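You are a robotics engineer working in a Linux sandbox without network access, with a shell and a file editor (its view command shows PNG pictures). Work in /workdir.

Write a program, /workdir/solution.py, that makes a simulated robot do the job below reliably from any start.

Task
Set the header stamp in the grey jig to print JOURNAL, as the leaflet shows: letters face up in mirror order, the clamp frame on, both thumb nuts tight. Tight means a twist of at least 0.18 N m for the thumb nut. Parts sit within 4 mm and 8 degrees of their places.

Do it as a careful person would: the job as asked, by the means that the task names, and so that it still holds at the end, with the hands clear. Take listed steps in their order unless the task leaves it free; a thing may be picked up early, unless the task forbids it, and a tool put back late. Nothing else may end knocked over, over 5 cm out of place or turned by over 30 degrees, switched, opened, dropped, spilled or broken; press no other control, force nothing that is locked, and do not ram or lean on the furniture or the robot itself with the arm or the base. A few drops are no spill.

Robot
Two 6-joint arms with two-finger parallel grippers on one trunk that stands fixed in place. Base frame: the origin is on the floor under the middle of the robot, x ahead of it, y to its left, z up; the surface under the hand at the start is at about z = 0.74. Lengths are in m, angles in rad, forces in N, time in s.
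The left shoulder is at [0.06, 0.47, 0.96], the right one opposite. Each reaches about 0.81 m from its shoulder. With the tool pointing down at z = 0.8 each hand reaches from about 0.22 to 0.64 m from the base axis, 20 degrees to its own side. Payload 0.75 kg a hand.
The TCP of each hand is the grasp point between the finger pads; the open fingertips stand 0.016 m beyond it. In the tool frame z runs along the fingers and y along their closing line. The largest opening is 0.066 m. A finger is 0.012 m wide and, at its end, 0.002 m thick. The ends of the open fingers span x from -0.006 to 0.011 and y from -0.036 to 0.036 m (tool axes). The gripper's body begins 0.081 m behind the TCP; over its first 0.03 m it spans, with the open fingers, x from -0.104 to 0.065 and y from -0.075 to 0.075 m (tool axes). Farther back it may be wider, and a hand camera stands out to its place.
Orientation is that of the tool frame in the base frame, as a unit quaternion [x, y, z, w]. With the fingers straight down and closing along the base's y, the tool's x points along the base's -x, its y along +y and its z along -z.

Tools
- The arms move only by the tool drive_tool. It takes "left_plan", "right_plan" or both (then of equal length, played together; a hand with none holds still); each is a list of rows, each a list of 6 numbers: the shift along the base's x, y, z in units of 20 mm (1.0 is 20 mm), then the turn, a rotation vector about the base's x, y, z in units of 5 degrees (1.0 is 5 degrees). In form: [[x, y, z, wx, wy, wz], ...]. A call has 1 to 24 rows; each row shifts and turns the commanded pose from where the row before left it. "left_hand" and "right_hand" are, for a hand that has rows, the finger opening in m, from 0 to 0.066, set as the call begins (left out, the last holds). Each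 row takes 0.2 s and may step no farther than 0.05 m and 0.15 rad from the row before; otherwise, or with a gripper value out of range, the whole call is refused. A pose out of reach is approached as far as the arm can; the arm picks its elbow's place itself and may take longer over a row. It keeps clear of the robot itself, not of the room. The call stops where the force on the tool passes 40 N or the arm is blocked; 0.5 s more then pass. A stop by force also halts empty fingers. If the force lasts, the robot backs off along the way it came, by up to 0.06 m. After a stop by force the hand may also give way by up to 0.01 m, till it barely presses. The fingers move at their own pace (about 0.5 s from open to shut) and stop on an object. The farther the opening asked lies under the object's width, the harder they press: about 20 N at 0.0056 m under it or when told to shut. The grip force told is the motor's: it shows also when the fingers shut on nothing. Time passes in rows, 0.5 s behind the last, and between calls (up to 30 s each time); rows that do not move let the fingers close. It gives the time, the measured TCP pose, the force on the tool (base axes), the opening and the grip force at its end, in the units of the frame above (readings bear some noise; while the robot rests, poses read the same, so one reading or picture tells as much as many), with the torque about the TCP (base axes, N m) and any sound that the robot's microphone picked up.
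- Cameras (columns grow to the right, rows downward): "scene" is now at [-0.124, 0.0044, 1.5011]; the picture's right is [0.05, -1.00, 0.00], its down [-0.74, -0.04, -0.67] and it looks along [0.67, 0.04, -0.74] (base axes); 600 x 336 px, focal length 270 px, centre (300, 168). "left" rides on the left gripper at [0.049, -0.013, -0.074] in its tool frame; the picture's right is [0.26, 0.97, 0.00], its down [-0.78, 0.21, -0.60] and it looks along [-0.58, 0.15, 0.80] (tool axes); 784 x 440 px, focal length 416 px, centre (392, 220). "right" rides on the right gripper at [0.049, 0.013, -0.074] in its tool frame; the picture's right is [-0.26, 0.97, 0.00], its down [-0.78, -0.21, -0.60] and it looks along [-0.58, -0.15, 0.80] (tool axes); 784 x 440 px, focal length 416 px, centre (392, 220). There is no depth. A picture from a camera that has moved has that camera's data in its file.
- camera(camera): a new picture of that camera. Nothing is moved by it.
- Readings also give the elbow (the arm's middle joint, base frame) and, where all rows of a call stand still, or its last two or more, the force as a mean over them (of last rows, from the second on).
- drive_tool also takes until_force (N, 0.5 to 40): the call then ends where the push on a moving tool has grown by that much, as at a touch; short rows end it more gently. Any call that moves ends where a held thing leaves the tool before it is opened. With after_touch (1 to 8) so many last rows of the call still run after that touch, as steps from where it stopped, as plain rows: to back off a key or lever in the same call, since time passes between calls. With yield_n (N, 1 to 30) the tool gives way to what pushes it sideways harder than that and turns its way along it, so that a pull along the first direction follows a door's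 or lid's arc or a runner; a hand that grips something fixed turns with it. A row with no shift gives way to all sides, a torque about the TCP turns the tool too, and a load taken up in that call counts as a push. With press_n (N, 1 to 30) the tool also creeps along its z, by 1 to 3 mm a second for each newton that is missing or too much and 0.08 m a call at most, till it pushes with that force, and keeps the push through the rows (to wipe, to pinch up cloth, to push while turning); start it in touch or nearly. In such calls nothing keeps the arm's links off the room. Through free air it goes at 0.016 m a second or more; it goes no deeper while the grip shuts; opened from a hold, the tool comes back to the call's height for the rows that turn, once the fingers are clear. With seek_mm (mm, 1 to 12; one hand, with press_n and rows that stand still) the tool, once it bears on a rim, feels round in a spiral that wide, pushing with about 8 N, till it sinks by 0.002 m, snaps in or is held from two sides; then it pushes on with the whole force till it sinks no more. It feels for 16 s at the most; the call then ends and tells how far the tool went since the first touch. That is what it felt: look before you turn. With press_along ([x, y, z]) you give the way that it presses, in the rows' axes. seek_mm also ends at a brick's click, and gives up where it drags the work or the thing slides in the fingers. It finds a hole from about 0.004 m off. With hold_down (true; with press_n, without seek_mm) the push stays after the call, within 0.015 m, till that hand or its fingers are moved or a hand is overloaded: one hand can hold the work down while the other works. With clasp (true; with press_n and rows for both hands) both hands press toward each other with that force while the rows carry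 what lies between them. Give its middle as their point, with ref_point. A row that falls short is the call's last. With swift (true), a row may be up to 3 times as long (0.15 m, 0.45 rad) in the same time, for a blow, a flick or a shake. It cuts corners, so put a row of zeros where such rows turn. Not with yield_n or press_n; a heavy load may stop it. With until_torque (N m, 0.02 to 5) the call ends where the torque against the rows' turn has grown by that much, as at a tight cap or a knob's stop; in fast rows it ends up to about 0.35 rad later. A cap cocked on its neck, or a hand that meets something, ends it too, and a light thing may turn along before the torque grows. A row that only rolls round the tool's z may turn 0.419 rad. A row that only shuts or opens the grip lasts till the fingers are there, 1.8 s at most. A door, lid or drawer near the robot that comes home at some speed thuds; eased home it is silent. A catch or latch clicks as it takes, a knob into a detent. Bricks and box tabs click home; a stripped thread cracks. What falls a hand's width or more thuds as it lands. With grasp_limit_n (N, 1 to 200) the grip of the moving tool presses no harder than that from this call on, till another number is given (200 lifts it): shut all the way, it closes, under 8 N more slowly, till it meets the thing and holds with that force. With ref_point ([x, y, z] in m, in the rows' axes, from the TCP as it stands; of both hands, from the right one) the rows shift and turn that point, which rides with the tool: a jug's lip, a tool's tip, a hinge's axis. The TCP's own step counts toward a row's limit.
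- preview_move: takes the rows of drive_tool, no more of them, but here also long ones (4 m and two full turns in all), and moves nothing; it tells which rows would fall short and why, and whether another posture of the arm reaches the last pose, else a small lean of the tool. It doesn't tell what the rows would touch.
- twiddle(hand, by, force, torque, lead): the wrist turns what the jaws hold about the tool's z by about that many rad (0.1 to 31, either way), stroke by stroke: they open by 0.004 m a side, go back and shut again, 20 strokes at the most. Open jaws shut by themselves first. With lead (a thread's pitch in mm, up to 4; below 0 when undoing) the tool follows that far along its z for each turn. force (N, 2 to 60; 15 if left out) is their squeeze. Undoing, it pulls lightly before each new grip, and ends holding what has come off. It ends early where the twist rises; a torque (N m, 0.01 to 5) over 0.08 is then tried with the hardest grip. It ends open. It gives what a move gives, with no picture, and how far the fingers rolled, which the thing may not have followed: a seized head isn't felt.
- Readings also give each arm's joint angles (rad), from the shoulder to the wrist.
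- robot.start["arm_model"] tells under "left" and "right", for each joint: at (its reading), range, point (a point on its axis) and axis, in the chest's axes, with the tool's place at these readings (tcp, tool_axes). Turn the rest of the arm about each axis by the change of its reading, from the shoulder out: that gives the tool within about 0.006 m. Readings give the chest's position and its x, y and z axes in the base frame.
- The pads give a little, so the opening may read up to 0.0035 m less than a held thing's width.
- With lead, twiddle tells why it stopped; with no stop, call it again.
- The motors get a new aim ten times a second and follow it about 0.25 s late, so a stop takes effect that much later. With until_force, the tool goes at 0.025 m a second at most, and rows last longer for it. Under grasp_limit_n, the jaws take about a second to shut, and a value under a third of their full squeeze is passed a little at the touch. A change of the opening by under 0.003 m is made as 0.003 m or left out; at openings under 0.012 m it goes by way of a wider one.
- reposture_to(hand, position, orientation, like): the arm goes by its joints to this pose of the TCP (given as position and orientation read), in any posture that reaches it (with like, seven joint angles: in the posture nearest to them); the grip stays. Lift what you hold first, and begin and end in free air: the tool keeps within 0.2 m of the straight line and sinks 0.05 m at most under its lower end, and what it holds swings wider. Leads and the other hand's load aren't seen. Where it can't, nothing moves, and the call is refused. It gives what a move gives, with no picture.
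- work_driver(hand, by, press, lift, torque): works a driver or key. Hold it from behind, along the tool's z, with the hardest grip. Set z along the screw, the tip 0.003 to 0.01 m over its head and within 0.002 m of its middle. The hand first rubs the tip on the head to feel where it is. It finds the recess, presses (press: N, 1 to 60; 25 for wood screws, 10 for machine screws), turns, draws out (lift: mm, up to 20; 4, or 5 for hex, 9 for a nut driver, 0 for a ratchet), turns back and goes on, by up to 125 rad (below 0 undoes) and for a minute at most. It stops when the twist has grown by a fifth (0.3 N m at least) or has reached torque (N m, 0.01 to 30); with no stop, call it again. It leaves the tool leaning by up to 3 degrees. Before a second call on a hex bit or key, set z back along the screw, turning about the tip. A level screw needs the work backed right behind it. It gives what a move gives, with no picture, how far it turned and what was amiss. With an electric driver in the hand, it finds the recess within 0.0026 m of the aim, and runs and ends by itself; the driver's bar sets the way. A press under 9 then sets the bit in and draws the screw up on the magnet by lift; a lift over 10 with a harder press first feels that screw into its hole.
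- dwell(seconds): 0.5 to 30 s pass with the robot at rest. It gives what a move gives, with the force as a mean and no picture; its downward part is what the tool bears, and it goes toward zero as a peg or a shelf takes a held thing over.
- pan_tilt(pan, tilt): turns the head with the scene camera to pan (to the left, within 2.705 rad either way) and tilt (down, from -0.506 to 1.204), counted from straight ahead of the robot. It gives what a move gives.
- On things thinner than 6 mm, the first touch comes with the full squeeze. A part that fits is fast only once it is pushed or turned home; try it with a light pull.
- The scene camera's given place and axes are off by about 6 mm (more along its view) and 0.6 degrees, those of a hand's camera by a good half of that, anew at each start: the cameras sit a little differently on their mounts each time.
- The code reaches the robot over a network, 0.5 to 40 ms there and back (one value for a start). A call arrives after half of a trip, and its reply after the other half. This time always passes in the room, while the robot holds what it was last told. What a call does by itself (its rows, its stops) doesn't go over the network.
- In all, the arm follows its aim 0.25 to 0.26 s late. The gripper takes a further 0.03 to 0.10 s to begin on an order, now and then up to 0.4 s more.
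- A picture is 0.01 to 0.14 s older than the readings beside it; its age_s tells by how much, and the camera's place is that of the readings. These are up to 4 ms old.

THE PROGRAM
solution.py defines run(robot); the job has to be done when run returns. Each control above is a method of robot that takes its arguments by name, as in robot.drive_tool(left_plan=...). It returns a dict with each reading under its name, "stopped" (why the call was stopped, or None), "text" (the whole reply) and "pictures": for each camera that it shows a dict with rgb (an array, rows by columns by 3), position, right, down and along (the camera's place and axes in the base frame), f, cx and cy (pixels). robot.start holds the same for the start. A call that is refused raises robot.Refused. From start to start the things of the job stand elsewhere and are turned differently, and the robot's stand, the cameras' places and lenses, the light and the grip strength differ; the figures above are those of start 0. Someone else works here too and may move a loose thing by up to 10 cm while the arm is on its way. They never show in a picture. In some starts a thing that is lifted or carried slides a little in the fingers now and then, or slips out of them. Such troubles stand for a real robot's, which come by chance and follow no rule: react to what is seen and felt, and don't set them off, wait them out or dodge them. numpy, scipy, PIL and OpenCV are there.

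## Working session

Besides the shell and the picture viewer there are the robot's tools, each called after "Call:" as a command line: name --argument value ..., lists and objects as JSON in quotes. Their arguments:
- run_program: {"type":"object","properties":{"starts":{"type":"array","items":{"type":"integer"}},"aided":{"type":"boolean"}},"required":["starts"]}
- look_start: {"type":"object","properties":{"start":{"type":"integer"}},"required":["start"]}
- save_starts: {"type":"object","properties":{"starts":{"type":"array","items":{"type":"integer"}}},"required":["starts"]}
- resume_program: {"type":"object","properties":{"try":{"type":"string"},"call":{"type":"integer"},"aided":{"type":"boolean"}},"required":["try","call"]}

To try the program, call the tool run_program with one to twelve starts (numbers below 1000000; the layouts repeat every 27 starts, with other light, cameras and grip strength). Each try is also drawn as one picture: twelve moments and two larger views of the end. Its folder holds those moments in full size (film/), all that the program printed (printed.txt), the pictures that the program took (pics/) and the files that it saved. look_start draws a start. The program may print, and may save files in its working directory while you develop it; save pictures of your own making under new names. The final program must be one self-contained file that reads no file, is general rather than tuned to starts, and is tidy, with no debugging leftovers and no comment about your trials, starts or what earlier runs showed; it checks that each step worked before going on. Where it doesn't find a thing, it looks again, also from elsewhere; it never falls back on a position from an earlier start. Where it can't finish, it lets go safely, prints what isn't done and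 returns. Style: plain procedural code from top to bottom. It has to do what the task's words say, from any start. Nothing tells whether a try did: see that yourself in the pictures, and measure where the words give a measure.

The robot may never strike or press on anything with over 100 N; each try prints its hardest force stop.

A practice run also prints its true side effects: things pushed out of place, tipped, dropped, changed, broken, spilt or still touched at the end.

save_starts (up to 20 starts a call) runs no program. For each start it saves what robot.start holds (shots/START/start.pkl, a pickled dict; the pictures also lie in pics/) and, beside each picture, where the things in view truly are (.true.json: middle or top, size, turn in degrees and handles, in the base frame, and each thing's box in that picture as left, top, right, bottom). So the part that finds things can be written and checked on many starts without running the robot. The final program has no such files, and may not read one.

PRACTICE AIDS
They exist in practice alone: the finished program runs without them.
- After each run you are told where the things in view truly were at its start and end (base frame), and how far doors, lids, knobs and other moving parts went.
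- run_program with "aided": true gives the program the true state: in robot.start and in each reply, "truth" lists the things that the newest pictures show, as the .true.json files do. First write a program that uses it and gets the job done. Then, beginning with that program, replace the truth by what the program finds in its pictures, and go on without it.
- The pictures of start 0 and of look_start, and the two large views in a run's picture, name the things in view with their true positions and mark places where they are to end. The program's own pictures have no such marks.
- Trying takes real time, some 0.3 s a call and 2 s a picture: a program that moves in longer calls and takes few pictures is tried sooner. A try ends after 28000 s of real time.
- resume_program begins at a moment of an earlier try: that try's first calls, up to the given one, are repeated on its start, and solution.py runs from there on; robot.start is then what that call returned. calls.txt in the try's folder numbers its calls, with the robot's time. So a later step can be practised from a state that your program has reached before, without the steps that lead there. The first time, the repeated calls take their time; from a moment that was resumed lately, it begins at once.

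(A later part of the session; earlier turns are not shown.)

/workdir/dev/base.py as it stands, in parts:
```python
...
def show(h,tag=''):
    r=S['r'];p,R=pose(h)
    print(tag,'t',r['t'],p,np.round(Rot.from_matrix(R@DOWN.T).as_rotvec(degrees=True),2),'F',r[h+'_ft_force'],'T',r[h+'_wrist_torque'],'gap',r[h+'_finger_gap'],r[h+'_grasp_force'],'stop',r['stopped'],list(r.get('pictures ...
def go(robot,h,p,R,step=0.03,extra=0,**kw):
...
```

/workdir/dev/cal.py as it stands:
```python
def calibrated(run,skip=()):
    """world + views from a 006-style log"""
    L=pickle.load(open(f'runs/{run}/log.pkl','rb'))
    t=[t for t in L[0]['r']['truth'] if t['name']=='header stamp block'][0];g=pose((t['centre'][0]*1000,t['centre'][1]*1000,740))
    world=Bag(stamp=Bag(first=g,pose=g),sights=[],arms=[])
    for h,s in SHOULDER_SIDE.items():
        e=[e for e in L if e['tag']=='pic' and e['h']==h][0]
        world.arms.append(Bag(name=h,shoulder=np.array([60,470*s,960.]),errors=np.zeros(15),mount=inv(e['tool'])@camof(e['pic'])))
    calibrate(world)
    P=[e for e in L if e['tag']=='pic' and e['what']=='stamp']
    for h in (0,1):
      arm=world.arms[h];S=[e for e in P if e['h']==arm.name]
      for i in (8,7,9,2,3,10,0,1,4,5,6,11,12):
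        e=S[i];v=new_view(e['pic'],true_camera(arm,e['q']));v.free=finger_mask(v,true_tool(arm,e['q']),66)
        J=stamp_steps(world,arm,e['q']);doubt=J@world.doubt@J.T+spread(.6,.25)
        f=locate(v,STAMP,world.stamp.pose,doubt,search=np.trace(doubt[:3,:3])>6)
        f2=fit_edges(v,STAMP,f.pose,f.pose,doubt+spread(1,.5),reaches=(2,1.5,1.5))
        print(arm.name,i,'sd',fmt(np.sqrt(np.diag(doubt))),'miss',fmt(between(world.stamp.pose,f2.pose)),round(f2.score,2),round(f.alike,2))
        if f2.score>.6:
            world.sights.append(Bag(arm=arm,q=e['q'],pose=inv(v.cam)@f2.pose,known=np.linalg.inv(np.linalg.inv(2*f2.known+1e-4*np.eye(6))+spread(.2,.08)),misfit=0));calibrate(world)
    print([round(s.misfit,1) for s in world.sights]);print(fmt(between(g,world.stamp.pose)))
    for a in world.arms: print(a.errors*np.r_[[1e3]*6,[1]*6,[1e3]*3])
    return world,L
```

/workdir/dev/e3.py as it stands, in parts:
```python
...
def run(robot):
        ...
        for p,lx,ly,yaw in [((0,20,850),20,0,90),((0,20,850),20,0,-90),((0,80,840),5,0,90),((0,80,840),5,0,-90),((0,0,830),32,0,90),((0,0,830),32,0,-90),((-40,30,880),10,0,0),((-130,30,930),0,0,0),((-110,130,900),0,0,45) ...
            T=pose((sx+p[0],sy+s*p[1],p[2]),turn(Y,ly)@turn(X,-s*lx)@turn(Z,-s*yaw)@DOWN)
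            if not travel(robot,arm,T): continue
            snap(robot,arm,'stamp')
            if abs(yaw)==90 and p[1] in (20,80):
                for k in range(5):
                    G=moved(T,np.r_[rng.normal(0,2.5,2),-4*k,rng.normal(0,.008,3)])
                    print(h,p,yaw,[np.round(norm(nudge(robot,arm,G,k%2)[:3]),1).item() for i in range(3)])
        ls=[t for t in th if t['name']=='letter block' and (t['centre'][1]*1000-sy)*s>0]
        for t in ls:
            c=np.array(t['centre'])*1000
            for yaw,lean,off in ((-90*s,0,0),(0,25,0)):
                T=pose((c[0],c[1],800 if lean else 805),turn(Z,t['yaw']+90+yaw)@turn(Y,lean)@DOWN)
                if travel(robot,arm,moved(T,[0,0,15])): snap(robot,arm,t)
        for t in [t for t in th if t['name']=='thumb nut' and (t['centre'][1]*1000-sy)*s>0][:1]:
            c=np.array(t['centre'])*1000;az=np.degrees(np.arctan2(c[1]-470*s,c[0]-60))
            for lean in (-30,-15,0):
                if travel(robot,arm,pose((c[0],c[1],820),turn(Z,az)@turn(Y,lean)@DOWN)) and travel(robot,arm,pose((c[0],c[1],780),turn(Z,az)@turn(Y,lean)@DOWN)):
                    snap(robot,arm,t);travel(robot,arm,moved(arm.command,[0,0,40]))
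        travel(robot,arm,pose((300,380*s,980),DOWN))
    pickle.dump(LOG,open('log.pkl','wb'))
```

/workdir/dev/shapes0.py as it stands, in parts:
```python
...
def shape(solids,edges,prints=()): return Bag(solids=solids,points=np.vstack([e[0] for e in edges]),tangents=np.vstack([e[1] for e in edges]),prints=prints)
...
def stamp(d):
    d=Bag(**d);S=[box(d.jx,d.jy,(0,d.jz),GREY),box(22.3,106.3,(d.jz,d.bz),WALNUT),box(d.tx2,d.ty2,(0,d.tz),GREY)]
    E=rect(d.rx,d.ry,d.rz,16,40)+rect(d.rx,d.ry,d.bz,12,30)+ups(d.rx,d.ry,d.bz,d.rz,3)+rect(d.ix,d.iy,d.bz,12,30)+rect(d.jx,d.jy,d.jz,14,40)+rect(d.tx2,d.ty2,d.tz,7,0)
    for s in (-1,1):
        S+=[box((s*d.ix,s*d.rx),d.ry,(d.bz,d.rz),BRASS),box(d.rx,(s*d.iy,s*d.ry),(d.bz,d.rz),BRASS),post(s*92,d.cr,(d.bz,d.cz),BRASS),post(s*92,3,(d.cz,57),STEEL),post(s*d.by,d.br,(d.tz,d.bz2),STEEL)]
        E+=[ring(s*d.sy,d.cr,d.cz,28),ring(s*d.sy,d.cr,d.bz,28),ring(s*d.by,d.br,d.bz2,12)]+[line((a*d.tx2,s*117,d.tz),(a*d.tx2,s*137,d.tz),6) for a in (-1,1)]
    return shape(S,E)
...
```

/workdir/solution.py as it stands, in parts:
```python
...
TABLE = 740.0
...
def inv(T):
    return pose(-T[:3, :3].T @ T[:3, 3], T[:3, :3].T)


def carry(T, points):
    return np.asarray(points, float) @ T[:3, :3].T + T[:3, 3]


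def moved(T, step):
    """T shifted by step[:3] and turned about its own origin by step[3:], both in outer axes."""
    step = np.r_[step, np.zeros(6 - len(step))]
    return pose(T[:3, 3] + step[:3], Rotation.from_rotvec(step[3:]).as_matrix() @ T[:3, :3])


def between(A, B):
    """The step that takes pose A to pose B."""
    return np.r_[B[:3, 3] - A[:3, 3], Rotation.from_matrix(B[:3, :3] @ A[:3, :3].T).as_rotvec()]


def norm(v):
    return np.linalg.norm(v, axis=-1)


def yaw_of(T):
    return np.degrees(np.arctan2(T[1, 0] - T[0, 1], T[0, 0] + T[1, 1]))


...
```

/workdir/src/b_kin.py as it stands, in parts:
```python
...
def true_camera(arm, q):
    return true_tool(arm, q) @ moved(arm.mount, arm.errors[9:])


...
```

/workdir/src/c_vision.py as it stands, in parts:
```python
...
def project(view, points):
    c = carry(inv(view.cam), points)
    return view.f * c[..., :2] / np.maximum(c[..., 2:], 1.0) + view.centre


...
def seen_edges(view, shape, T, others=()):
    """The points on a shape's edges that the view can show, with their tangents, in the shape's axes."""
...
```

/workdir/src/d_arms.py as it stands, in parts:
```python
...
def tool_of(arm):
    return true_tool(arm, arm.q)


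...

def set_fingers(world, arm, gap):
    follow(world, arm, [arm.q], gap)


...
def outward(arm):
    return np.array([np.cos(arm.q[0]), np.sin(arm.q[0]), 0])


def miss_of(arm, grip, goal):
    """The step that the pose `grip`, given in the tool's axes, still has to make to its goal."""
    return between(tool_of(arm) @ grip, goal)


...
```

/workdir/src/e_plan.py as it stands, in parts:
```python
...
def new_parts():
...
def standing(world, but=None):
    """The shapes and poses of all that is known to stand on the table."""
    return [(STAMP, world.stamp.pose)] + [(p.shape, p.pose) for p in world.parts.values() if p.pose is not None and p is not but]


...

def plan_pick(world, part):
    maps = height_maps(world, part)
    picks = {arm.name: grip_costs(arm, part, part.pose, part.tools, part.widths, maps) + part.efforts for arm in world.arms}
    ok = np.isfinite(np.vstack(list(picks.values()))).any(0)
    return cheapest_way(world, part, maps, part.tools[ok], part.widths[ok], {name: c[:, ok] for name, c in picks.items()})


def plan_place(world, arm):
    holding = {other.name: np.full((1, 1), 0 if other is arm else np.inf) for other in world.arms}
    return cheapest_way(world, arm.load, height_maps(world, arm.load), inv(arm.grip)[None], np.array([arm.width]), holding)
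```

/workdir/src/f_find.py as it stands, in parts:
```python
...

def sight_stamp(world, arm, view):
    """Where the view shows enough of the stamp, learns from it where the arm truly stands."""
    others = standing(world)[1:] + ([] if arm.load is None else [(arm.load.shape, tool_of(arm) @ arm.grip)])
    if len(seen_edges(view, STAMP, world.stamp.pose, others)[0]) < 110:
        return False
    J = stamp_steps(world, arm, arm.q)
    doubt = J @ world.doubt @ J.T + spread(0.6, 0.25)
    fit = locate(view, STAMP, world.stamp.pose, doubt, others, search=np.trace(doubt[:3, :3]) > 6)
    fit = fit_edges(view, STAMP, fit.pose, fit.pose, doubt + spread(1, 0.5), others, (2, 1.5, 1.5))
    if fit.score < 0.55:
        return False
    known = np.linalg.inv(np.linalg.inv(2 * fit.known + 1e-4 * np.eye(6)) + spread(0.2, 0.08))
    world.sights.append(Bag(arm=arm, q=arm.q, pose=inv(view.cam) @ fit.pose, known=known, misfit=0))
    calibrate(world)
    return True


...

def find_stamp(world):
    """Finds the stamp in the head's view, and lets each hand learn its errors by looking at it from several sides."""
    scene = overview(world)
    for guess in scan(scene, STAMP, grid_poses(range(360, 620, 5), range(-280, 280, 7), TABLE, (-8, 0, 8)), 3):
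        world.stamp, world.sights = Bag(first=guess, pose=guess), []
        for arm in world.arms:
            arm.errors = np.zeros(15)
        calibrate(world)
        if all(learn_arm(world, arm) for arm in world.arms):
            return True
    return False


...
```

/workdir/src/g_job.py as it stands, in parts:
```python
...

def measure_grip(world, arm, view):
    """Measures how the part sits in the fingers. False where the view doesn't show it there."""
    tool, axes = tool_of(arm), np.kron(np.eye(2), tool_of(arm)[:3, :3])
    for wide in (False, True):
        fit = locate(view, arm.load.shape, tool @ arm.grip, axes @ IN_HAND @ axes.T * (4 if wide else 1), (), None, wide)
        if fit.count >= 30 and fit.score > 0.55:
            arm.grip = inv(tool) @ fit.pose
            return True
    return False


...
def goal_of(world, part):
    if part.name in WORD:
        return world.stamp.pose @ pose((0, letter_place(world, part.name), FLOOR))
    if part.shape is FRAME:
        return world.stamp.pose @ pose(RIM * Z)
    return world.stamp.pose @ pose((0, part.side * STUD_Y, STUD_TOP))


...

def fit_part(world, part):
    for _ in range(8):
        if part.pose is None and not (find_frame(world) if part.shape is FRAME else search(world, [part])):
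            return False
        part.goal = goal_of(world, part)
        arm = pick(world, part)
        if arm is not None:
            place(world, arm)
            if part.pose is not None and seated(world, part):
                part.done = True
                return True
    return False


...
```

```bash
cd /workdir; cat > dev/hooks.py <<'EOF'


# ======== dev hooks
import pickle, time, traceback, base64
DEV = Bag(log=open('log.txt', 'w'), calls=0, t=0, truth=[], n=0, world=None, views=[], t0=time.time())
np.set_printoptions(precision=2, suppress=True, linewidth=200)
def say(*a): print(f'[{DEV.calls} {DEV.t:.0f}s]', *a, file=DEV.log, flush=True)
def fmt(s): return ' '.join(f'{v:.1f}' for v in np.r_[s[:3], np.degrees(s[3:])])
def pp(T): return 'None' if T is None else fmt(between(np.eye(4), T))
class Proxy:
    def __init__(s, r): s.r = r; s.start = r.start; s.Refused = r.Refused
    def __getattr__(s, k):
        def f(**kw):
            r = getattr(s.r, k)(**kw); DEV.calls += 1; DEV.t = r.get('t', DEV.t); DEV.last = r
            if r.get('truth'): DEV.truth = r['truth']
            extra = [l for l in r['text'].split('\n') if not l.startswith(('t:', 'left_', 'right_', 'chest', 'head', 'left joints', 'right joints')) and l.strip()]
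            if k != 'camera' and (extra or r['stopped']): say('   !', k, r['stopped'], ' | '.join(extra)[:420])
            return r
        return f
def true_miss(T, shape):
    name, z = ('thumb nut', 6.5) if shape is NUT else ('clamp frame', 4) if shape is FRAME else ('header stamp block', 0) if shape is STAMP else ('letter block', 16.5)
    c = carry(T, z * Z); L = [t for t in DEV.truth if t['name'] == name]
    if not L: return ''
    t = min(L, key=lambda t: norm(np.array(t['centre']) * 1000 - c))
    return f"| truth-est {np.round(np.array(t['centre']) * 1000 - c, 1)} yaw {(t['yaw'] + 90 - yaw_of(T) + 90) % 180 - 90:.1f} tilt {t.get('tilt')}"
def snap(view, items, tag, sc=1):
    im = cv2.resize(np.ascontiguousarray(view.rgb[:, :, ::-1]).astype(np.uint8), None, fx=sc, fy=sc, interpolation=cv2.INTER_CUBIC)
    for k, (sh, T) in enumerate(items):
        P, _ = seen_edges(view, sh, T, [i for j, i in enumerate(items) if j != k])
        for u in (project(view, carry(T, P)) + .5) * sc - .5: cv2.circle(im, tuple(int(x) for x in np.round(u * 16)), 9, [(0, 255, 0), (255, 255, 0), (0, 255, 255)][k % 3], -1, cv2.LINE_AA, 4)
    cv2.putText(im, f'{DEV.calls} {tag}', (3, 14), 0, .5, (0, 255, 255), 1); cv2.imwrite(f'd{DEV.calls:03d}_{tag}.jpg', im)
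def wrap(name, after=None, before=None):
    if name not in globals(): return
    f = globals()[name]
    def g(*a, **k):
        if before: before(*a, **k)
        r = f(*a, **k)
        if after: after(r, *a, **k)
        return r
    globals()[name] = g
def _loc(r, *a, **k): DEV.fit = r
wrap('locate', _loc); wrap('fit_edges', _loc)
def fs(): return f'score {DEV.fit.score:.2f} alike {getattr(DEV.fit, "alike", 0):.2f} n {DEV.fit.count}'
def _bs(w, arm, v): DEV.fit = None; DEV.sp = w.stamp.pose
def _ss(r, w, arm, v):
    if DEV.fit: say('  stamp', arm.name, r, fs(), 'seen-model', fmt(between(DEV.sp, DEV.fit.pose)), 'rest', fmt(between(w.stamp.pose, true_camera(arm, arm.q) @ w.sights[-1].pose)) if r else '')
wrap('sight_stamp', _ss, _bs)
def _lk(v, w, arm): DEV.views.append(Bag(call=DEV.calls, rgb=v.rgb.astype(np.uint8), cam=v.cam, f=v.f, centre=v.centre, tool=tool_of(arm), gap=arm.gap, arm=arm.name, truth=DEV.truth))
wrap('look', _lk)
def _br(w, v, p, *a, **k): DEV.was = p.pose
def _rf(r, w, v, p, *a, **k):
    say('  refind', p.name, r, fs(), 'moved', fmt(between(DEV.was, DEV.fit.pose)), true_miss(DEV.fit.pose, p.shape)); snap(v, [(p.shape, DEV.fit.pose)] + standing(w, p), 'refind')
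wrap('refind', _rf, _br)
def _bg(w, arm, v): DEV.was = tool_of(arm) @ arm.grip
def _mg(r, w, arm, v):
    say('  grip', r, fs(), 'moved', fmt(between(DEV.was, DEV.fit.pose)), f'gap {arm.gap:.1f}', true_miss(DEV.fit.pose, arm.load.shape)); snap(v, [(arm.load.shape, DEV.fit.pose)] + standing(w), 'grip')
wrap('measure_grip', _mg, _bg)
def _bn(w, v): DEV.known = {n: p.pose for n, p in w.parts.items()}
def _nt(r, w, v):
    for n, p in w.parts.items():
        if p.pose is not DEV.known[n]: say('  noticed', n, pp(p.pose), true_miss(p.pose, p.shape) if p.pose is not None else '')
wrap('notice', _nt, _bn)
def _pl(r, w, x): say(' plan', x.name, 'NONE' if not np.isfinite(r.cost) else f'{r.arm.name} cost {r.cost:.1f} final {r.final} w {r.width} tool in part {np.round(inv(r.grip)[:3, 3], 1)} z {np.round(inv(r.grip)[:3, 2], 2)} x {np.round(inv(r.grip)[:3, 0], 1)} to {pp(r.place)}')
wrap('plan_pick', _pl); wrap('plan_place', _pl)
wrap('steer', lambda r, w, arm, grip, goal: say('      steer', fmt(miss_of(arm, grip, goal)), f'out {miss_of(arm, grip, goal)[:3] @ outward(arm):.1f} z {goal[2, 3] - TABLE:.1f}'), lambda w, arm, grip, goal: None)
wrap('line_up', lambda r, w, arm, grip, goal, o, *a, **k: say('   line_up', r, fmt(miss_of(arm, grip, moved(goal, o[-1])))))
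wrap('sink', None, lambda w, arm, grip, goal, o: say('      from ', fmt(miss_of(arm, grip, moved(goal, o[0])))))
wrap('travel', lambda r, w, arm, T, *a, **k: say('    travel', arm.name, r, np.round(T[:3, 3]), 'miss', fmt(between(tool_of(arm), T)), f'gap {arm.gap:.1f}'))
wrap('set_fingers', lambda r, w, arm, g: say('   fingers', g, f'-> {arm.gap:.1f} force', DEV.last[arm.name + '_grasp_force']))
wrap('seated', lambda r, w, p: say(' SEATED', p.name, r, fmt(between(goal_of(w, p), p.pose)), 'in stamp', pp(inv(w.stamp.pose) @ p.pose)))
wrap('scan', lambda r, v, sh, *a: say(' scan', [pp(T) for T in r]))
wrap('find_stamp', lambda r, w: say('STAMP', r, pp(w.stamp.pose), [a.errors * np.r_[[1e3] * 6, [1] * 6, [1e3] * 3] for a in w.arms]))
def _state(w):
    return dict(stamp=w.stamp, sights=w.sights, arms=w.arms, doubt=w.doubt, bare=np.packbits(w.bare), rests=[T for _, T in w.rests],
                parts={n: {k: v for k, v in vars(p).items() if k not in ('shape', 'tools', 'widths', 'efforts', 'turns', 'fuss')} for n, p in w.parts.items()})
def _fp(w, p):
    say('PART', p.name, f'real {time.time() - DEV.t0:.0f}s cpu {time.process_time():.0f}s'); DEV.world = w
    if all(a.load is None for a in w.arms): pickle.dump(_state(w), open(f'state_{DEV.calls}.pkl', 'wb'))
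wrap('fit_part', lambda r, w, p: say('DONE', p.name, r), _fp)
def restore(robot, blob):
    s = pickle.loads(base64.b64decode(blob)); w = Bag(robot=robot, parts=new_parts(), stamp=s['stamp'], sights=s['sights'], arms=s['arms'], doubt=s['doubt'], rests=[(REST, T) for T in s['rests']])
    w.bare = np.unpackbits(s['bare'])[:GROUND[..., 0].size].reshape(GROUND.shape[:2]) > 0
    for n, d in s['parts'].items(): vars(w.parts[n]).update(d)
    return w
_run = run
def run(robot):
    try:
        if 'STATE' in globals():
            DEV.calls = CALL; w = restore(Proxy(robot), STATE)
            experiment(w)
        else: _run(Proxy(robot))
    except Exception:
        say(traceback.format_exc()); print(traceback.format_exc()[-600:])
    say('END', f'real {time.time() - DEV.t0:.0f}s cpu {time.process_time():.0f}s')
    pickle.dump(DEV.views, open('views.pkl', 'wb'))
EOF
cat > build.py <<'EOF'
import sys,glob,base64,re
s=''.join(open(f).read() for f in sorted(glob.glob('src/*.py')))
a=sys.argv[1:]
if a:
    s+=open('dev/hooks.py').read()
    if len(a)>1:
        s+=f"\nSTATE={base64.b64encode(open(a[1],'rb').read())!r}\nCALL={re.findall(r'[0-9]+',a[1])[-1]}\n"+open(a[2]).read()
compile(s,'solution.py','exec');open('solution.py','w').write(s);print(len(s.split('\n')),'lines')
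EOF
python3 build.py dev; df -h /workdir | tail -1
```

```text
1289 lines
/dev/vda        252G  2.4G   79G   3% /
```

Call:
run_program --starts '[6]' --aided true

```text
start 6: the program ran to its end; ended at 1100 s after 525 calls; force stops 0; side effects: none; picture: runs/008_start6/film.png
truly, at the start (base frame, m): letter block middle [0.447, 0.274, 0.76], turned -94.0 degrees; letter block middle [0.466, -0.181, 0.76], turned -83.0 degrees; letter block middle [0.532, -0.173, 0.76], turned -83.0 degrees; letter block middle [0.472, -0.231, 0.76], turned -83.0 degrees; letter block middle [0.513, 0.27, 0.76], turned -94.0 degrees; letter block middle [0.45, 0.324, 0.76], turned -94.0 degrees; letter block middle [0.516, 0.32, 0.76], turned -94.0 degrees; clamp frame middle [0.544, 0.04, 0.758], turned -89.0 degrees; thumb nut middle [0.65, 0.261, 0.746], turned 170.0 degrees; header stamp block middle [0.465, 0.02, 0.772], turned -90.0 degrees; teal type tray middle [0.481, 0.297, 0.745], turned -94.0 degrees; frame rest middle [0.544, 0.04, 0.747], turned -89.0 degrees; blue type tray middle [0.502, -0.202, 0.745], turned -83.0 degrees
truly, at the end (base frame, m): letter block middle [0.464, -0.031, 0.786], turned -90.0 degrees; letter block middle [0.465, -0.016, 0.786], turned -90.0 degrees; letter block middle [0.465, 0.001, 0.786], turned -90.0 degrees; letter block middle [0.294, 0.109, 0.748], turned 176.0 degrees; letter block middle [0.513, 0.27, 0.76], turned -94.0 degrees; letter block middle [0.45, 0.324, 0.76], turned -94.0 degrees; letter block middle [0.516, 0.32, 0.76], turned -94.0 degrees; clamp frame middle [0.544, 0.04, 0.758], turned -89.0 degrees; thumb nut middle [0.65, 0.261, 0.746], turned 170.0 degrees; thumb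 nut middle [0.648, 0.186, 0.746], turned -3.0 degrees; fountain pen cap middle [0.428, -0.47, 0.777], turned -90.0 degrees; fountain pen cap middle [0.428, -0.515, 0.777], turned -90.0 degrees; nib section middle [0.485, -0.47, 0.784], turned 90.0 degrees; nib section middle [0.485, -0.515, 0.784], turned 90.0 degrees; fountain pen cap middle [0.428, -0.56, 0.777], turned -90.0 degrees; nib holder middle [0.455, -0.515, 0.767], turned -90.0 degrees
```

```bash
cd /workdir/runs/008_start6; ls | head -80 | tr '\n' ' '; wc log.txt; head -120 log.txt | cut -c1-230
```

```text
calls.txt d047_refind.jpg d123_refind.jpg d136_grip.jpg d156_grip.jpg d161_grip.jpg d174_grip.jpg d195_refind.jpg d201_refind.jpg d217_grip.jpg d225_refind.jpg d227_refind.jpg d238_grip.jpg d246_refind.jpg d248_refind.jpg d268_grip.jpg d274_grip.jpg d288_refind.jpg d290_refind.jpg d302_grip.jpg d310_refind.jpg d316_refind.jpg d328_grip.jpg d342_refind.jpg d348_refind.jpg d356_grip.jpg d364_refind.jpg d371_refind.jpg d382_grip.jpg d409_grip.jpg d415_grip.jpg d426_grip.jpg d439_grip.jpg d446_grip.jpg film film.png log.txt pics printed.txt solution.py state_118.pkl state_195.pkl state_288.pkl state_342.pkl views.pkl   519  8512 43451 log.txt
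[1 4s]     travel left True [300. 400. 980.] miss -1.6 0.4 -0.9 0.2 0.2 -0.1 gap 65.9
[4 16s]     travel right True [ 300. -400.  980.] miss 0.1 0.3 -2.2 -0.1 0.6 0.3 gap 65.9
[6 17s]  scan ['455.0 7.0 740.0 0.0 0.0 0.0', '455.0 56.0 740.0 0.0 0.0 0.0', '570.0 -140.0 740.0 0.0 0.0 8.0']
[8 28s]     travel left True [363.  60. 964.] miss -0.6 -0.6 1.2 -0.3 -0.2 -0.1 gap 65.9
[9 28s]   stamp left True score 0.83 alike 0.00 n 626 seen-model 8.2 18.5 -3.9 0.9 0.8 -0.9 rest -0.0 0.0 -0.0 -0.0 0.0 -0.0
[10 32s]     travel left True [375.  36. 938.] miss -0.7 1.0 -1.5 0.3 0.1 0.5 gap 65.9
[11 32s]   stamp left True score 0.87 alike 0.00 n 453 seen-model 1.2 0.7 0.2 -0.0 -0.1 -0.1 rest -0.0 -0.0 0.1 -0.1 -0.0 -0.1
[12 36s]     travel left True [450.  97. 886.] miss 0.8 -0.7 1.0 0.1 0.0 -0.7 gap 65.9
[13 36s]   stamp left True score 0.82 alike 0.00 n 564 seen-model 0.1 -0.9 0.8 -0.3 0.4 0.1 rest -0.1 0.0 0.2 0.0 0.1 0.1
[15 47s]     travel left True [478.  80. 850.] miss -0.7 1.1 -0.7 0.1 0.0 0.2 gap 65.9
[16 47s]   stamp left True score 0.90 alike 0.00 n 322 seen-model -0.5 0.1 0.9 -0.3 -0.4 0.2 rest 0.2 -0.1 0.4 -0.1 -0.2 0.1
[18 57s]     travel left True [459.  94. 837.] miss 0.1 -0.6 -0.5 -0.0 0.4 0.0 gap 65.9
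[19 57s]   stamp left True score 0.85 alike 0.00 n 545 seen-model 0.6 -0.2 -0.4 -0.1 -0.0 0.1 rest 0.2 -0.2 -0.3 -0.1 -0.0 0.1
[20 62s]     travel left True [415.  67. 844.] miss 0.9 0.7 -0.4 0.5 0.1 0.3 gap 65.9
[21 62s]   stamp left True score 0.80 alike 0.00 n 407 seen-model 0.3 0.4 0.5 -0.2 -0.1 0.0 rest 0.1 0.2 0.2 -0.1 -0.1 0.1
[23 72s]     travel left True [300. 400. 980.] miss 0.4 -1.0 -0.7 -0.1 0.6 -0.1 gap 65.9
[26 84s]     travel right True [377. -35. 963.] miss -0.3 -1.3 -2.6 0.0 -0.4 -0.4 gap 65.9
[27 84s]   stamp right True score 0.85 alike 0.00 n 646 seen-model -4.7 -11.9 0.1 -2.7 0.0 4.3 rest -0.0 -0.0 0.0 -0.0 0.0 0.0
[28 87s]     travel right True [383.  -1. 939.] miss 0.0 0.1 1.4 0.2 -0.1 -0.2 gap 65.9
[29 87s]   stamp right True score 0.80 alike 0.00 n 489 seen-model -0.8 3.0 1.1 0.1 -0.5 0.1 rest -0.0 0.0 0.4 -0.0 -0.2 0.0
[30 92s]     travel right True [441. -56. 882.] miss -1.5 -0.3 -0.6 -0.2 0.0 0.4 gap 65.9
[31 92s]   stamp right True score 0.84 alike 0.00 n 538 seen-model -0.4 -0.2 0.6 0.2 0.1 0.1 rest -0.1 -0.1 0.3 -0.0 0.1 0.0
[33 103s]     travel right True [482. -41. 850.] miss -0.7 1.0 -0.2 -0.0 0.3 0.1 gap 65.9
[34 103s]   stamp right True score 0.86 alike 0.00 n 303 seen-model -0.7 -0.1 0.7 0.3 -0.1 -0.1 rest 0.0 0.1 0.3 0.1 -0.0 -0.0
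[36 112s]     travel right True [463. -54. 837.] miss 1.1 -0.9 0.8 0.2 0.6 -0.1 gap 65.9
[37 112s]   stamp right True score 0.84 alike 0.00 n 527 seen-model 0.6 -0.7 -0.5 0.1 -0.1 -0.0 rest 0.1 -0.0 -0.2 0.1 -0.0 -0.0
[38 117s]     travel right True [419. -28. 843.] miss 1.2 -1.1 -0.9 -0.2 -0.0 -0.2 gap 65.9
[39 117s]   stamp right True score 0.78 alike 0.00 n 377 seen-model 0.1 0.2 0.1 0.0 -0.0 -0.0 rest 0.0 0.1 0.1 0.0 0.0 -0.0
[39 117s] STAMP True 470.9 21.8 740.0 0.0 0.0 0.2 [array([  0.24,   2.87,  -5.45,   7.26, -22.53, -18.61,  -0.74,   0.22,  -0.34,   1.24,   0.17,  -1.76,  -0.01,   2.89,  -0.33]), array([ -6.98,   2.21,  -2.  ,  31.07, -36.97,  62
[42 129s]     travel right True [ 300. -400.  980.] miss -1.9 2.1 -0.5 0.1 0.7 0.2 gap 65.9
[44 130s]  scan ['540.0 31.8 748.0 0.0 0.0 1.0', '533.0 -18.2 748.0 0.0 0.0 1.0', '526.0 141.8 748.0 0.0 0.0 8.0']
[46 148s]     travel left True [445.  57. 900.] miss -1.0 1.8 -0.8 -0.2 -0.1 0.1 gap 65.9
[47 148s]   stamp left True score 0.83 alike 0.00 n 590 seen-model -0.2 -0.0 -0.0 0.1 -0.0 -0.0 rest -0.1 -0.0 -0.0 0.1 -0.0 -0.0
[47 148s]   refind frame True score 0.84 alike 0.79 n 301 moved 9.5 10.6 6.0 0.3 -0.1 0.0 | truth-est [-5.5 -2.3  0. ] yaw -0.0 tilt 0
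[49 158s]     travel left True [300. 400. 980.] miss -1.5 -1.2 -2.5 0.5 0.5 -0.3 gap 65.9
[51 169s]     travel right True [ 412. -112.  950.] miss 0.4 -0.5 -1.5 -0.5 0.1 0.3 gap 65.9
[52 169s]   stamp right True score 0.74 alike 0.00 n 275 seen-model 0.4 -0.1 0.1 -0.1 0.0 -0.1 rest 0.0 -0.1 0.1 -0.1 0.0 -0.1
[52 169s]   noticed O 473.9 -180.0 742.6 -0.1 -0.0 8.2 | truth-est [-7.9 -1.   0.9] yaw -1.2 tilt 0
[54 181s]     travel right True [ 300. -400.  980.] miss -0.2 0.4 -1.4 0.3 -0.1 0.1 gap 65.9
[56 190s]     travel left True [468. 258. 951.] miss 0.1 0.1 -0.5 0.0 0.1 -0.0 gap 65.9
[57 190s]   noticed J 452.3 275.2 742.8 0.0 0.0 -3.2 | truth-est [-5.3 -1.2  0.7] yaw -0.8 tilt 0
[57 190s]   noticed N 518.4 271.4 742.9 0.0 -0.1 -2.3 | truth-est [-5.4 -1.4  0.6] yaw -1.7 tilt 0
[57 190s]   noticed L 521.4 321.6 742.9 -0.0 -0.0 -2.9 | truth-est [-5.4 -1.6  0.6] yaw -1.1 tilt 0
[57 190s]   noticed first nut 653.3 188.2 740.1 -0.0 -0.1 -0.0 | truth-est [-5.3 -2.2 -0.6] yaw 87.0 tilt 0
[59 200s]     travel left True [280. 262. 951.] miss -1.7 -0.3 -0.6 0.1 0.3 -0.2 gap 65.9
[61 206s]     travel left True [300. 400. 980.] miss 1.0 -0.5 -0.4 0.1 -0.1 0.2 gap 65.9
[64 219s]     travel right True [299.  25. 950.] miss -0.1 -0.9 -6.1 -0.4 0.4 -0.5 gap 65.9
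[65 219s]   stamp right True score 0.80 alike 0.00 n 306 seen-model 0.4 0.3 -0.2 0.0 -0.0 0.1 rest 0.2 0.1 -0.2 0.0 0.0 0.1
[67 230s]     travel right True [ 506. -370.  950.] miss -0.7 -0.8 6.0 -0.5 0.7 0.0 gap 65.9
[68 230s]   stamp right True score 0.85 alike 0.00 n 124 seen-model -0.6 0.1 -0.1 -0.0 -0.1 0.0 rest -0.1 0.0 -0.0 -0.0 -0.1 0.0
[68 230s]   noticed R 479.1 -227.9 742.8 -0.0 -0.1 8.4 | truth-est [-7.1 -3.2  0.7] yaw -1.4 tilt 0
[70 239s]     travel right True [ 300. -400.  980.] miss -0.0 2.1 -1.9 -0.0 -0.2 0.2 gap 65.9
[72 250s]     travel left True [392.  76. 953.] miss -1.9 1.7 -1.4 -0.3 0.1 -0.1 gap 65.9
[73 250s]   stamp left True score 0.86 alike 0.00 n 435 seen-model -0.2 -0.3 0.1 -0.1 -0.0 -0.1 rest -0.1 -0.1 0.1 -0.0 -0.0 -0.1
[73 250s]   noticed second nut 654.1 262.9 740.4 -0.0 -0.0 0.0 | truth-est [-4.1 -1.9 -0.9] yaw 80.0 tilt 0
[75 262s]     travel left True [300. 400. 980.] miss 0.1 0.0 -1.1 0.3 0.2 0.0 gap 65.9
[76 267s]     travel right True [ 265. -301.  955.] miss -1.3 -1.6 -1.3 -0.4 0.4 -0.0 gap 65.9
[78 272s]     travel right True [ 300. -400.  980.] miss 0.2 1.2 0.3 -0.4 -0.1 0.2 gap 65.9
[80 281s]     travel left True [575. 307. 942.] miss -0.3 -0.3 -3.7 0.1 0.0 -0.0 gap 65.9
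[83 291s]     travel left True [260.  61. 951.] miss -1.2 -0.3 2.7 0.4 -0.1 0.0 gap 65.9
[86 301s]     travel left True [300. 400. 980.] miss 1.3 1.1 -0.0 0.0 0.6 0.0 gap 65.9
[88 309s]     travel right True [ 575. -332.  928.] miss -0.7 -1.7 -0.9 -0.1 -0.1 -0.4 gap 65.9
[91 318s]     travel right True [ 300. -400.  980.] miss -0.7 1.0 -1.5 0.1 0.3 0.2 gap 65.9
[92 319s]     travel left True [304. 362. 951.] miss -1.6 -0.3 -0.8 -0.1 0.2 0.2 gap 65.9
[93 319s]   noticed A 457.1 325.5 742.4 -0.1 -0.0 -4.2 | truth-est [-7.1 -1.5  1.1] yaw 0.2 tilt 0
[95 330s]     travel left True [570. 110. 893.] miss 1.4 0.7 1.5 -0.4 -0.3 -0.1 gap 65.9
[98 341s]     travel left True [300. 400. 980.] miss -1.6 -0.6 -2.1 0.2 0.7 0.0 gap 65.9
[100 347s]     travel right True [ 384. -268.  950.] miss -1.4 -1.6 -2.0 -0.0 0.5 -0.0 gap 65.9
[102 353s]     travel right True [ 265. -287.  952.] miss 0.3 -0.5 1.2 -0.5 -0.0 -0.3 gap 65.9
[104 357s]     travel right True [ 300. -400.  980.] miss 1.0 1.6 -0.9 0.1 0.1 0.6 gap 65.9
[106 366s]     travel left True [420. 206. 951.] miss 0.1 0.3 -0.9 0.1 0.0 -0.1 gap 65.9
[107 366s]   stamp left True score 0.84 alike 0.00 n 596 seen-model 0.5 -0.6 0.4 -0.0 0.0 0.0 rest 0.1 -0.3 0.1 0.0 0.0 0.0
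[109 374s]     travel left True [266.  14. 960.] miss -0.6 -0.8 0.6 -0.2 0.0 0.0 gap 65.9
[110 374s]   stamp left True score 0.91 alike 0.00 n 162 seen-model -0.1 1.1 -0.0 0.0 -0.1 -0.0 rest -0.0 0.2 0.1 -0.0 -0.1 -0.1
[112 382s]     travel left True [565. 386. 926.] miss 1.2 1.0 -0.0 0.1 -0.2 0.1 gap 65.9
[115 390s]     travel left True [300. 400. 980.] miss -0.7 -0.3 -0.9 -0.0 -0.1 -0.1 gap 65.9
[117 398s]     travel right True [ 277. -152.  959.] miss -1.6 -1.5 -2.8 0.0 0.5 0.1 gap 65.9
[118 398s]   stamp right True score 0.80 alike 0.00 n 142 seen-model 0.0 -0.9 0.1 -0.1 0.0 0.0 rest -0.1 -0.2 0.3 -0.0 0.0 0.1
[118 398s] PART J real 358s cpu 31s
[118 398s]  plan J left cost 3.8 final True w 20.0 tool in part [ 0.   4.8 35.3] z [-0.   -0.34 -0.94] x [-0.  -0.9  0.3] to 472.2 -28.7 770.0 0.0 0.0 0.2
[120 407s]     travel right True [ 300. -400.  980.] miss 0.7 0.7 -1.0 -0.0 -0.1 0.1 gap 65.9
[122 414s]     travel left True [454. 299. 831.] miss -1.8 0.3 -1.5 -0.1 0.3 -0.1 gap 65.9
[123 414s]   refind J True score 0.90 alike 0.89 n 95 moved 0.8 0.9 1.0 -0.1 -0.2 -0.2 | truth-est [-6.1 -2.1 -0.4] yaw -0.6 tilt 0
[124 416s]       from  1.8 1.8 -4.9 0.1 0.2 0.2
[125 416s]       steer 1.2 -2.4 0.3 0.3 -0.4 -0.5 out 1.9 z 9.9
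[126 417s]       steer 3.2 -0.3 2.2 0.1 -0.5 -0.1 out 3.2 z 6.4
[127 418s]       steer -1.5 0.4 -0.5 0.1 -0.3 0.0 out -1.6 z 3.9
[128 419s]       from  -3.4 0.7 -8.2 -0.1 0.2 0.4
[129 420s]       steer -0.8 0.8 -0.4 0.2 0.4 -0.2 out -1.0 z 9.9
[130 421s]       steer 0.2 0.2 0.3 0.2 0.4 0.2 out 0.1 z 6.4
[131 422s]       steer 0.5 -0.9 0.9 0.1 0.2 0.1 out 0.7 z 3.9
[131 422s]    line_up True 0.5 -0.9 0.9 0.1 0.2 0.1
[132 423s]    fingers 0 -> 18.9 force 29.9
[132 423s]  plan left left cost 3.0 final True w 20.0 tool in part [-0.8  6.3 33.9] z [ 0.   -0.34 -0.94] x [-0.  -0.9  0.3] to 472.2 -28.7 770.0 0.0 0.0 0.2
[135 435s]     travel left True [471. -20. 860.] miss 2.6 -0.4 1.7 0.0 -0.1 -0.3 gap 18.9
[136 435s]   stamp left True score 0.89 alike 0.00 n 252 seen-model -0.2 0.1 -0.1 0.0 -0.2 -0.0 rest -0.0 0.0 -0.0 0.0 -0.2 -0.0
[136 435s]   grip True score 0.63 alike 0.91 n 80 moved -0.2 0.1 0.4 0.1 -1.1 -0.2 gap 18.9 | truth-est [-7.1 -2.3  0.8] yaw -0.3 tilt 0
[137 437s]       from  -1.8 -1.1 -4.5 -0.3 0.1 -0.0
[138 437s]       steer -0.1 -0.4 2.8 -0.2 0.1 0.1 out 0.2 z 70.0
[139 438s]       steer 0.6 -0.3 0.2 -0.3 -0.0 0.1 out 0.7 z 66.0
[140 439s]       steer 1.2 -0.8 1.5 -0.5 -0.5 -0.1 out 1.5 z 56.0
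[141 440s]       steer 0.7 -0.1 0.3 -0.6 -0.5 -0.1 out 0.6 z 47.0
[142 440s]       steer -0.5 0.4 0.1 -0.5 -0.4 0.2 out -0.6 z 43.0
[143 441s]       steer -2.4 1.1 -2.0 -0.2 -0.1 -0.1 out -2.4 z 40.0
[144 443s]       from  1.0 -0.3 -4.1 -0.1 -0.3 0.1
[145 444s]       steer 0.0 0.0 1.0 -0.1 -0.1 -0.2 out -0.0 z 70.0
[146 444s]       steer 0.5 0.3 -1.8 0.1 -0.2 -0.1 out 0.1 z 66.0
[147 445s]       steer -0.2 0.1 0.7 0.0 -0.1 0.3 out -0.2 z 56.0
[148 446s]       steer -1.2 -0.0 -2.6 0.1 0.1 0.2 out -0.8 z 47.0
[149 446s]       steer 0.8 0.2 0.9 0.0 -0.0 0.1 out 0.4 z 43.0
[150 447s]       steer 1.4 0.2 1.9 0.1 -0.1 0.0 out 0.8 z 40.0
[151 449s]       from  -1.0 -1.7 -2.0 -0.2 -0.0 -0.4
[152 450s]       steer 0.4 -0.8 -0.1 -0.4 -0.2 -0.3 out 0.8 z 70.0
[153 450s]       steer 0.4 1.3 -0.6 -0.3 -0.0 -0.0 out -0.6 z 66.0
[154 451s]       steer -0.3 0.3 -3.6 -0.1 0.4 0.3 out -0.4 z 56.0
[154 451s]    line_up False -0.3 -0.1 -19.6 -0.1 0.4 0.3
[154 451s]  plan left left cost 3.4 final True w 20.0 tool in part [ 0.1  6.2 33.5] z [-0.02 -0.34 -0.94] x [ 0.  -0.9  0.3] to 472.1 -28.6 770.0 0.0 0.0 0.2
[155 454s]     travel left True [472. -20. 859.] miss 0.5 -0.9 7.1 -0.4 -0.6 0.2 gap 18.9
[156 454s]   stamp left True score 0.91 alike 0.00 n 238 seen-model 0.2 -0.1 -0.1 -0.1 -0.1 0.0 rest 0.1 -0.1 -0.1 -0.1 -0.1 0.0
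[156 454s]   grip True score 0.69 alike 0.91 n 79 moved -0.3 -0.0 0.1 0.1 -0.4 -0.2 gap 18.9 | truth-est [-6.9 -1.9  0.5] yaw 0.2 tilt 2
```

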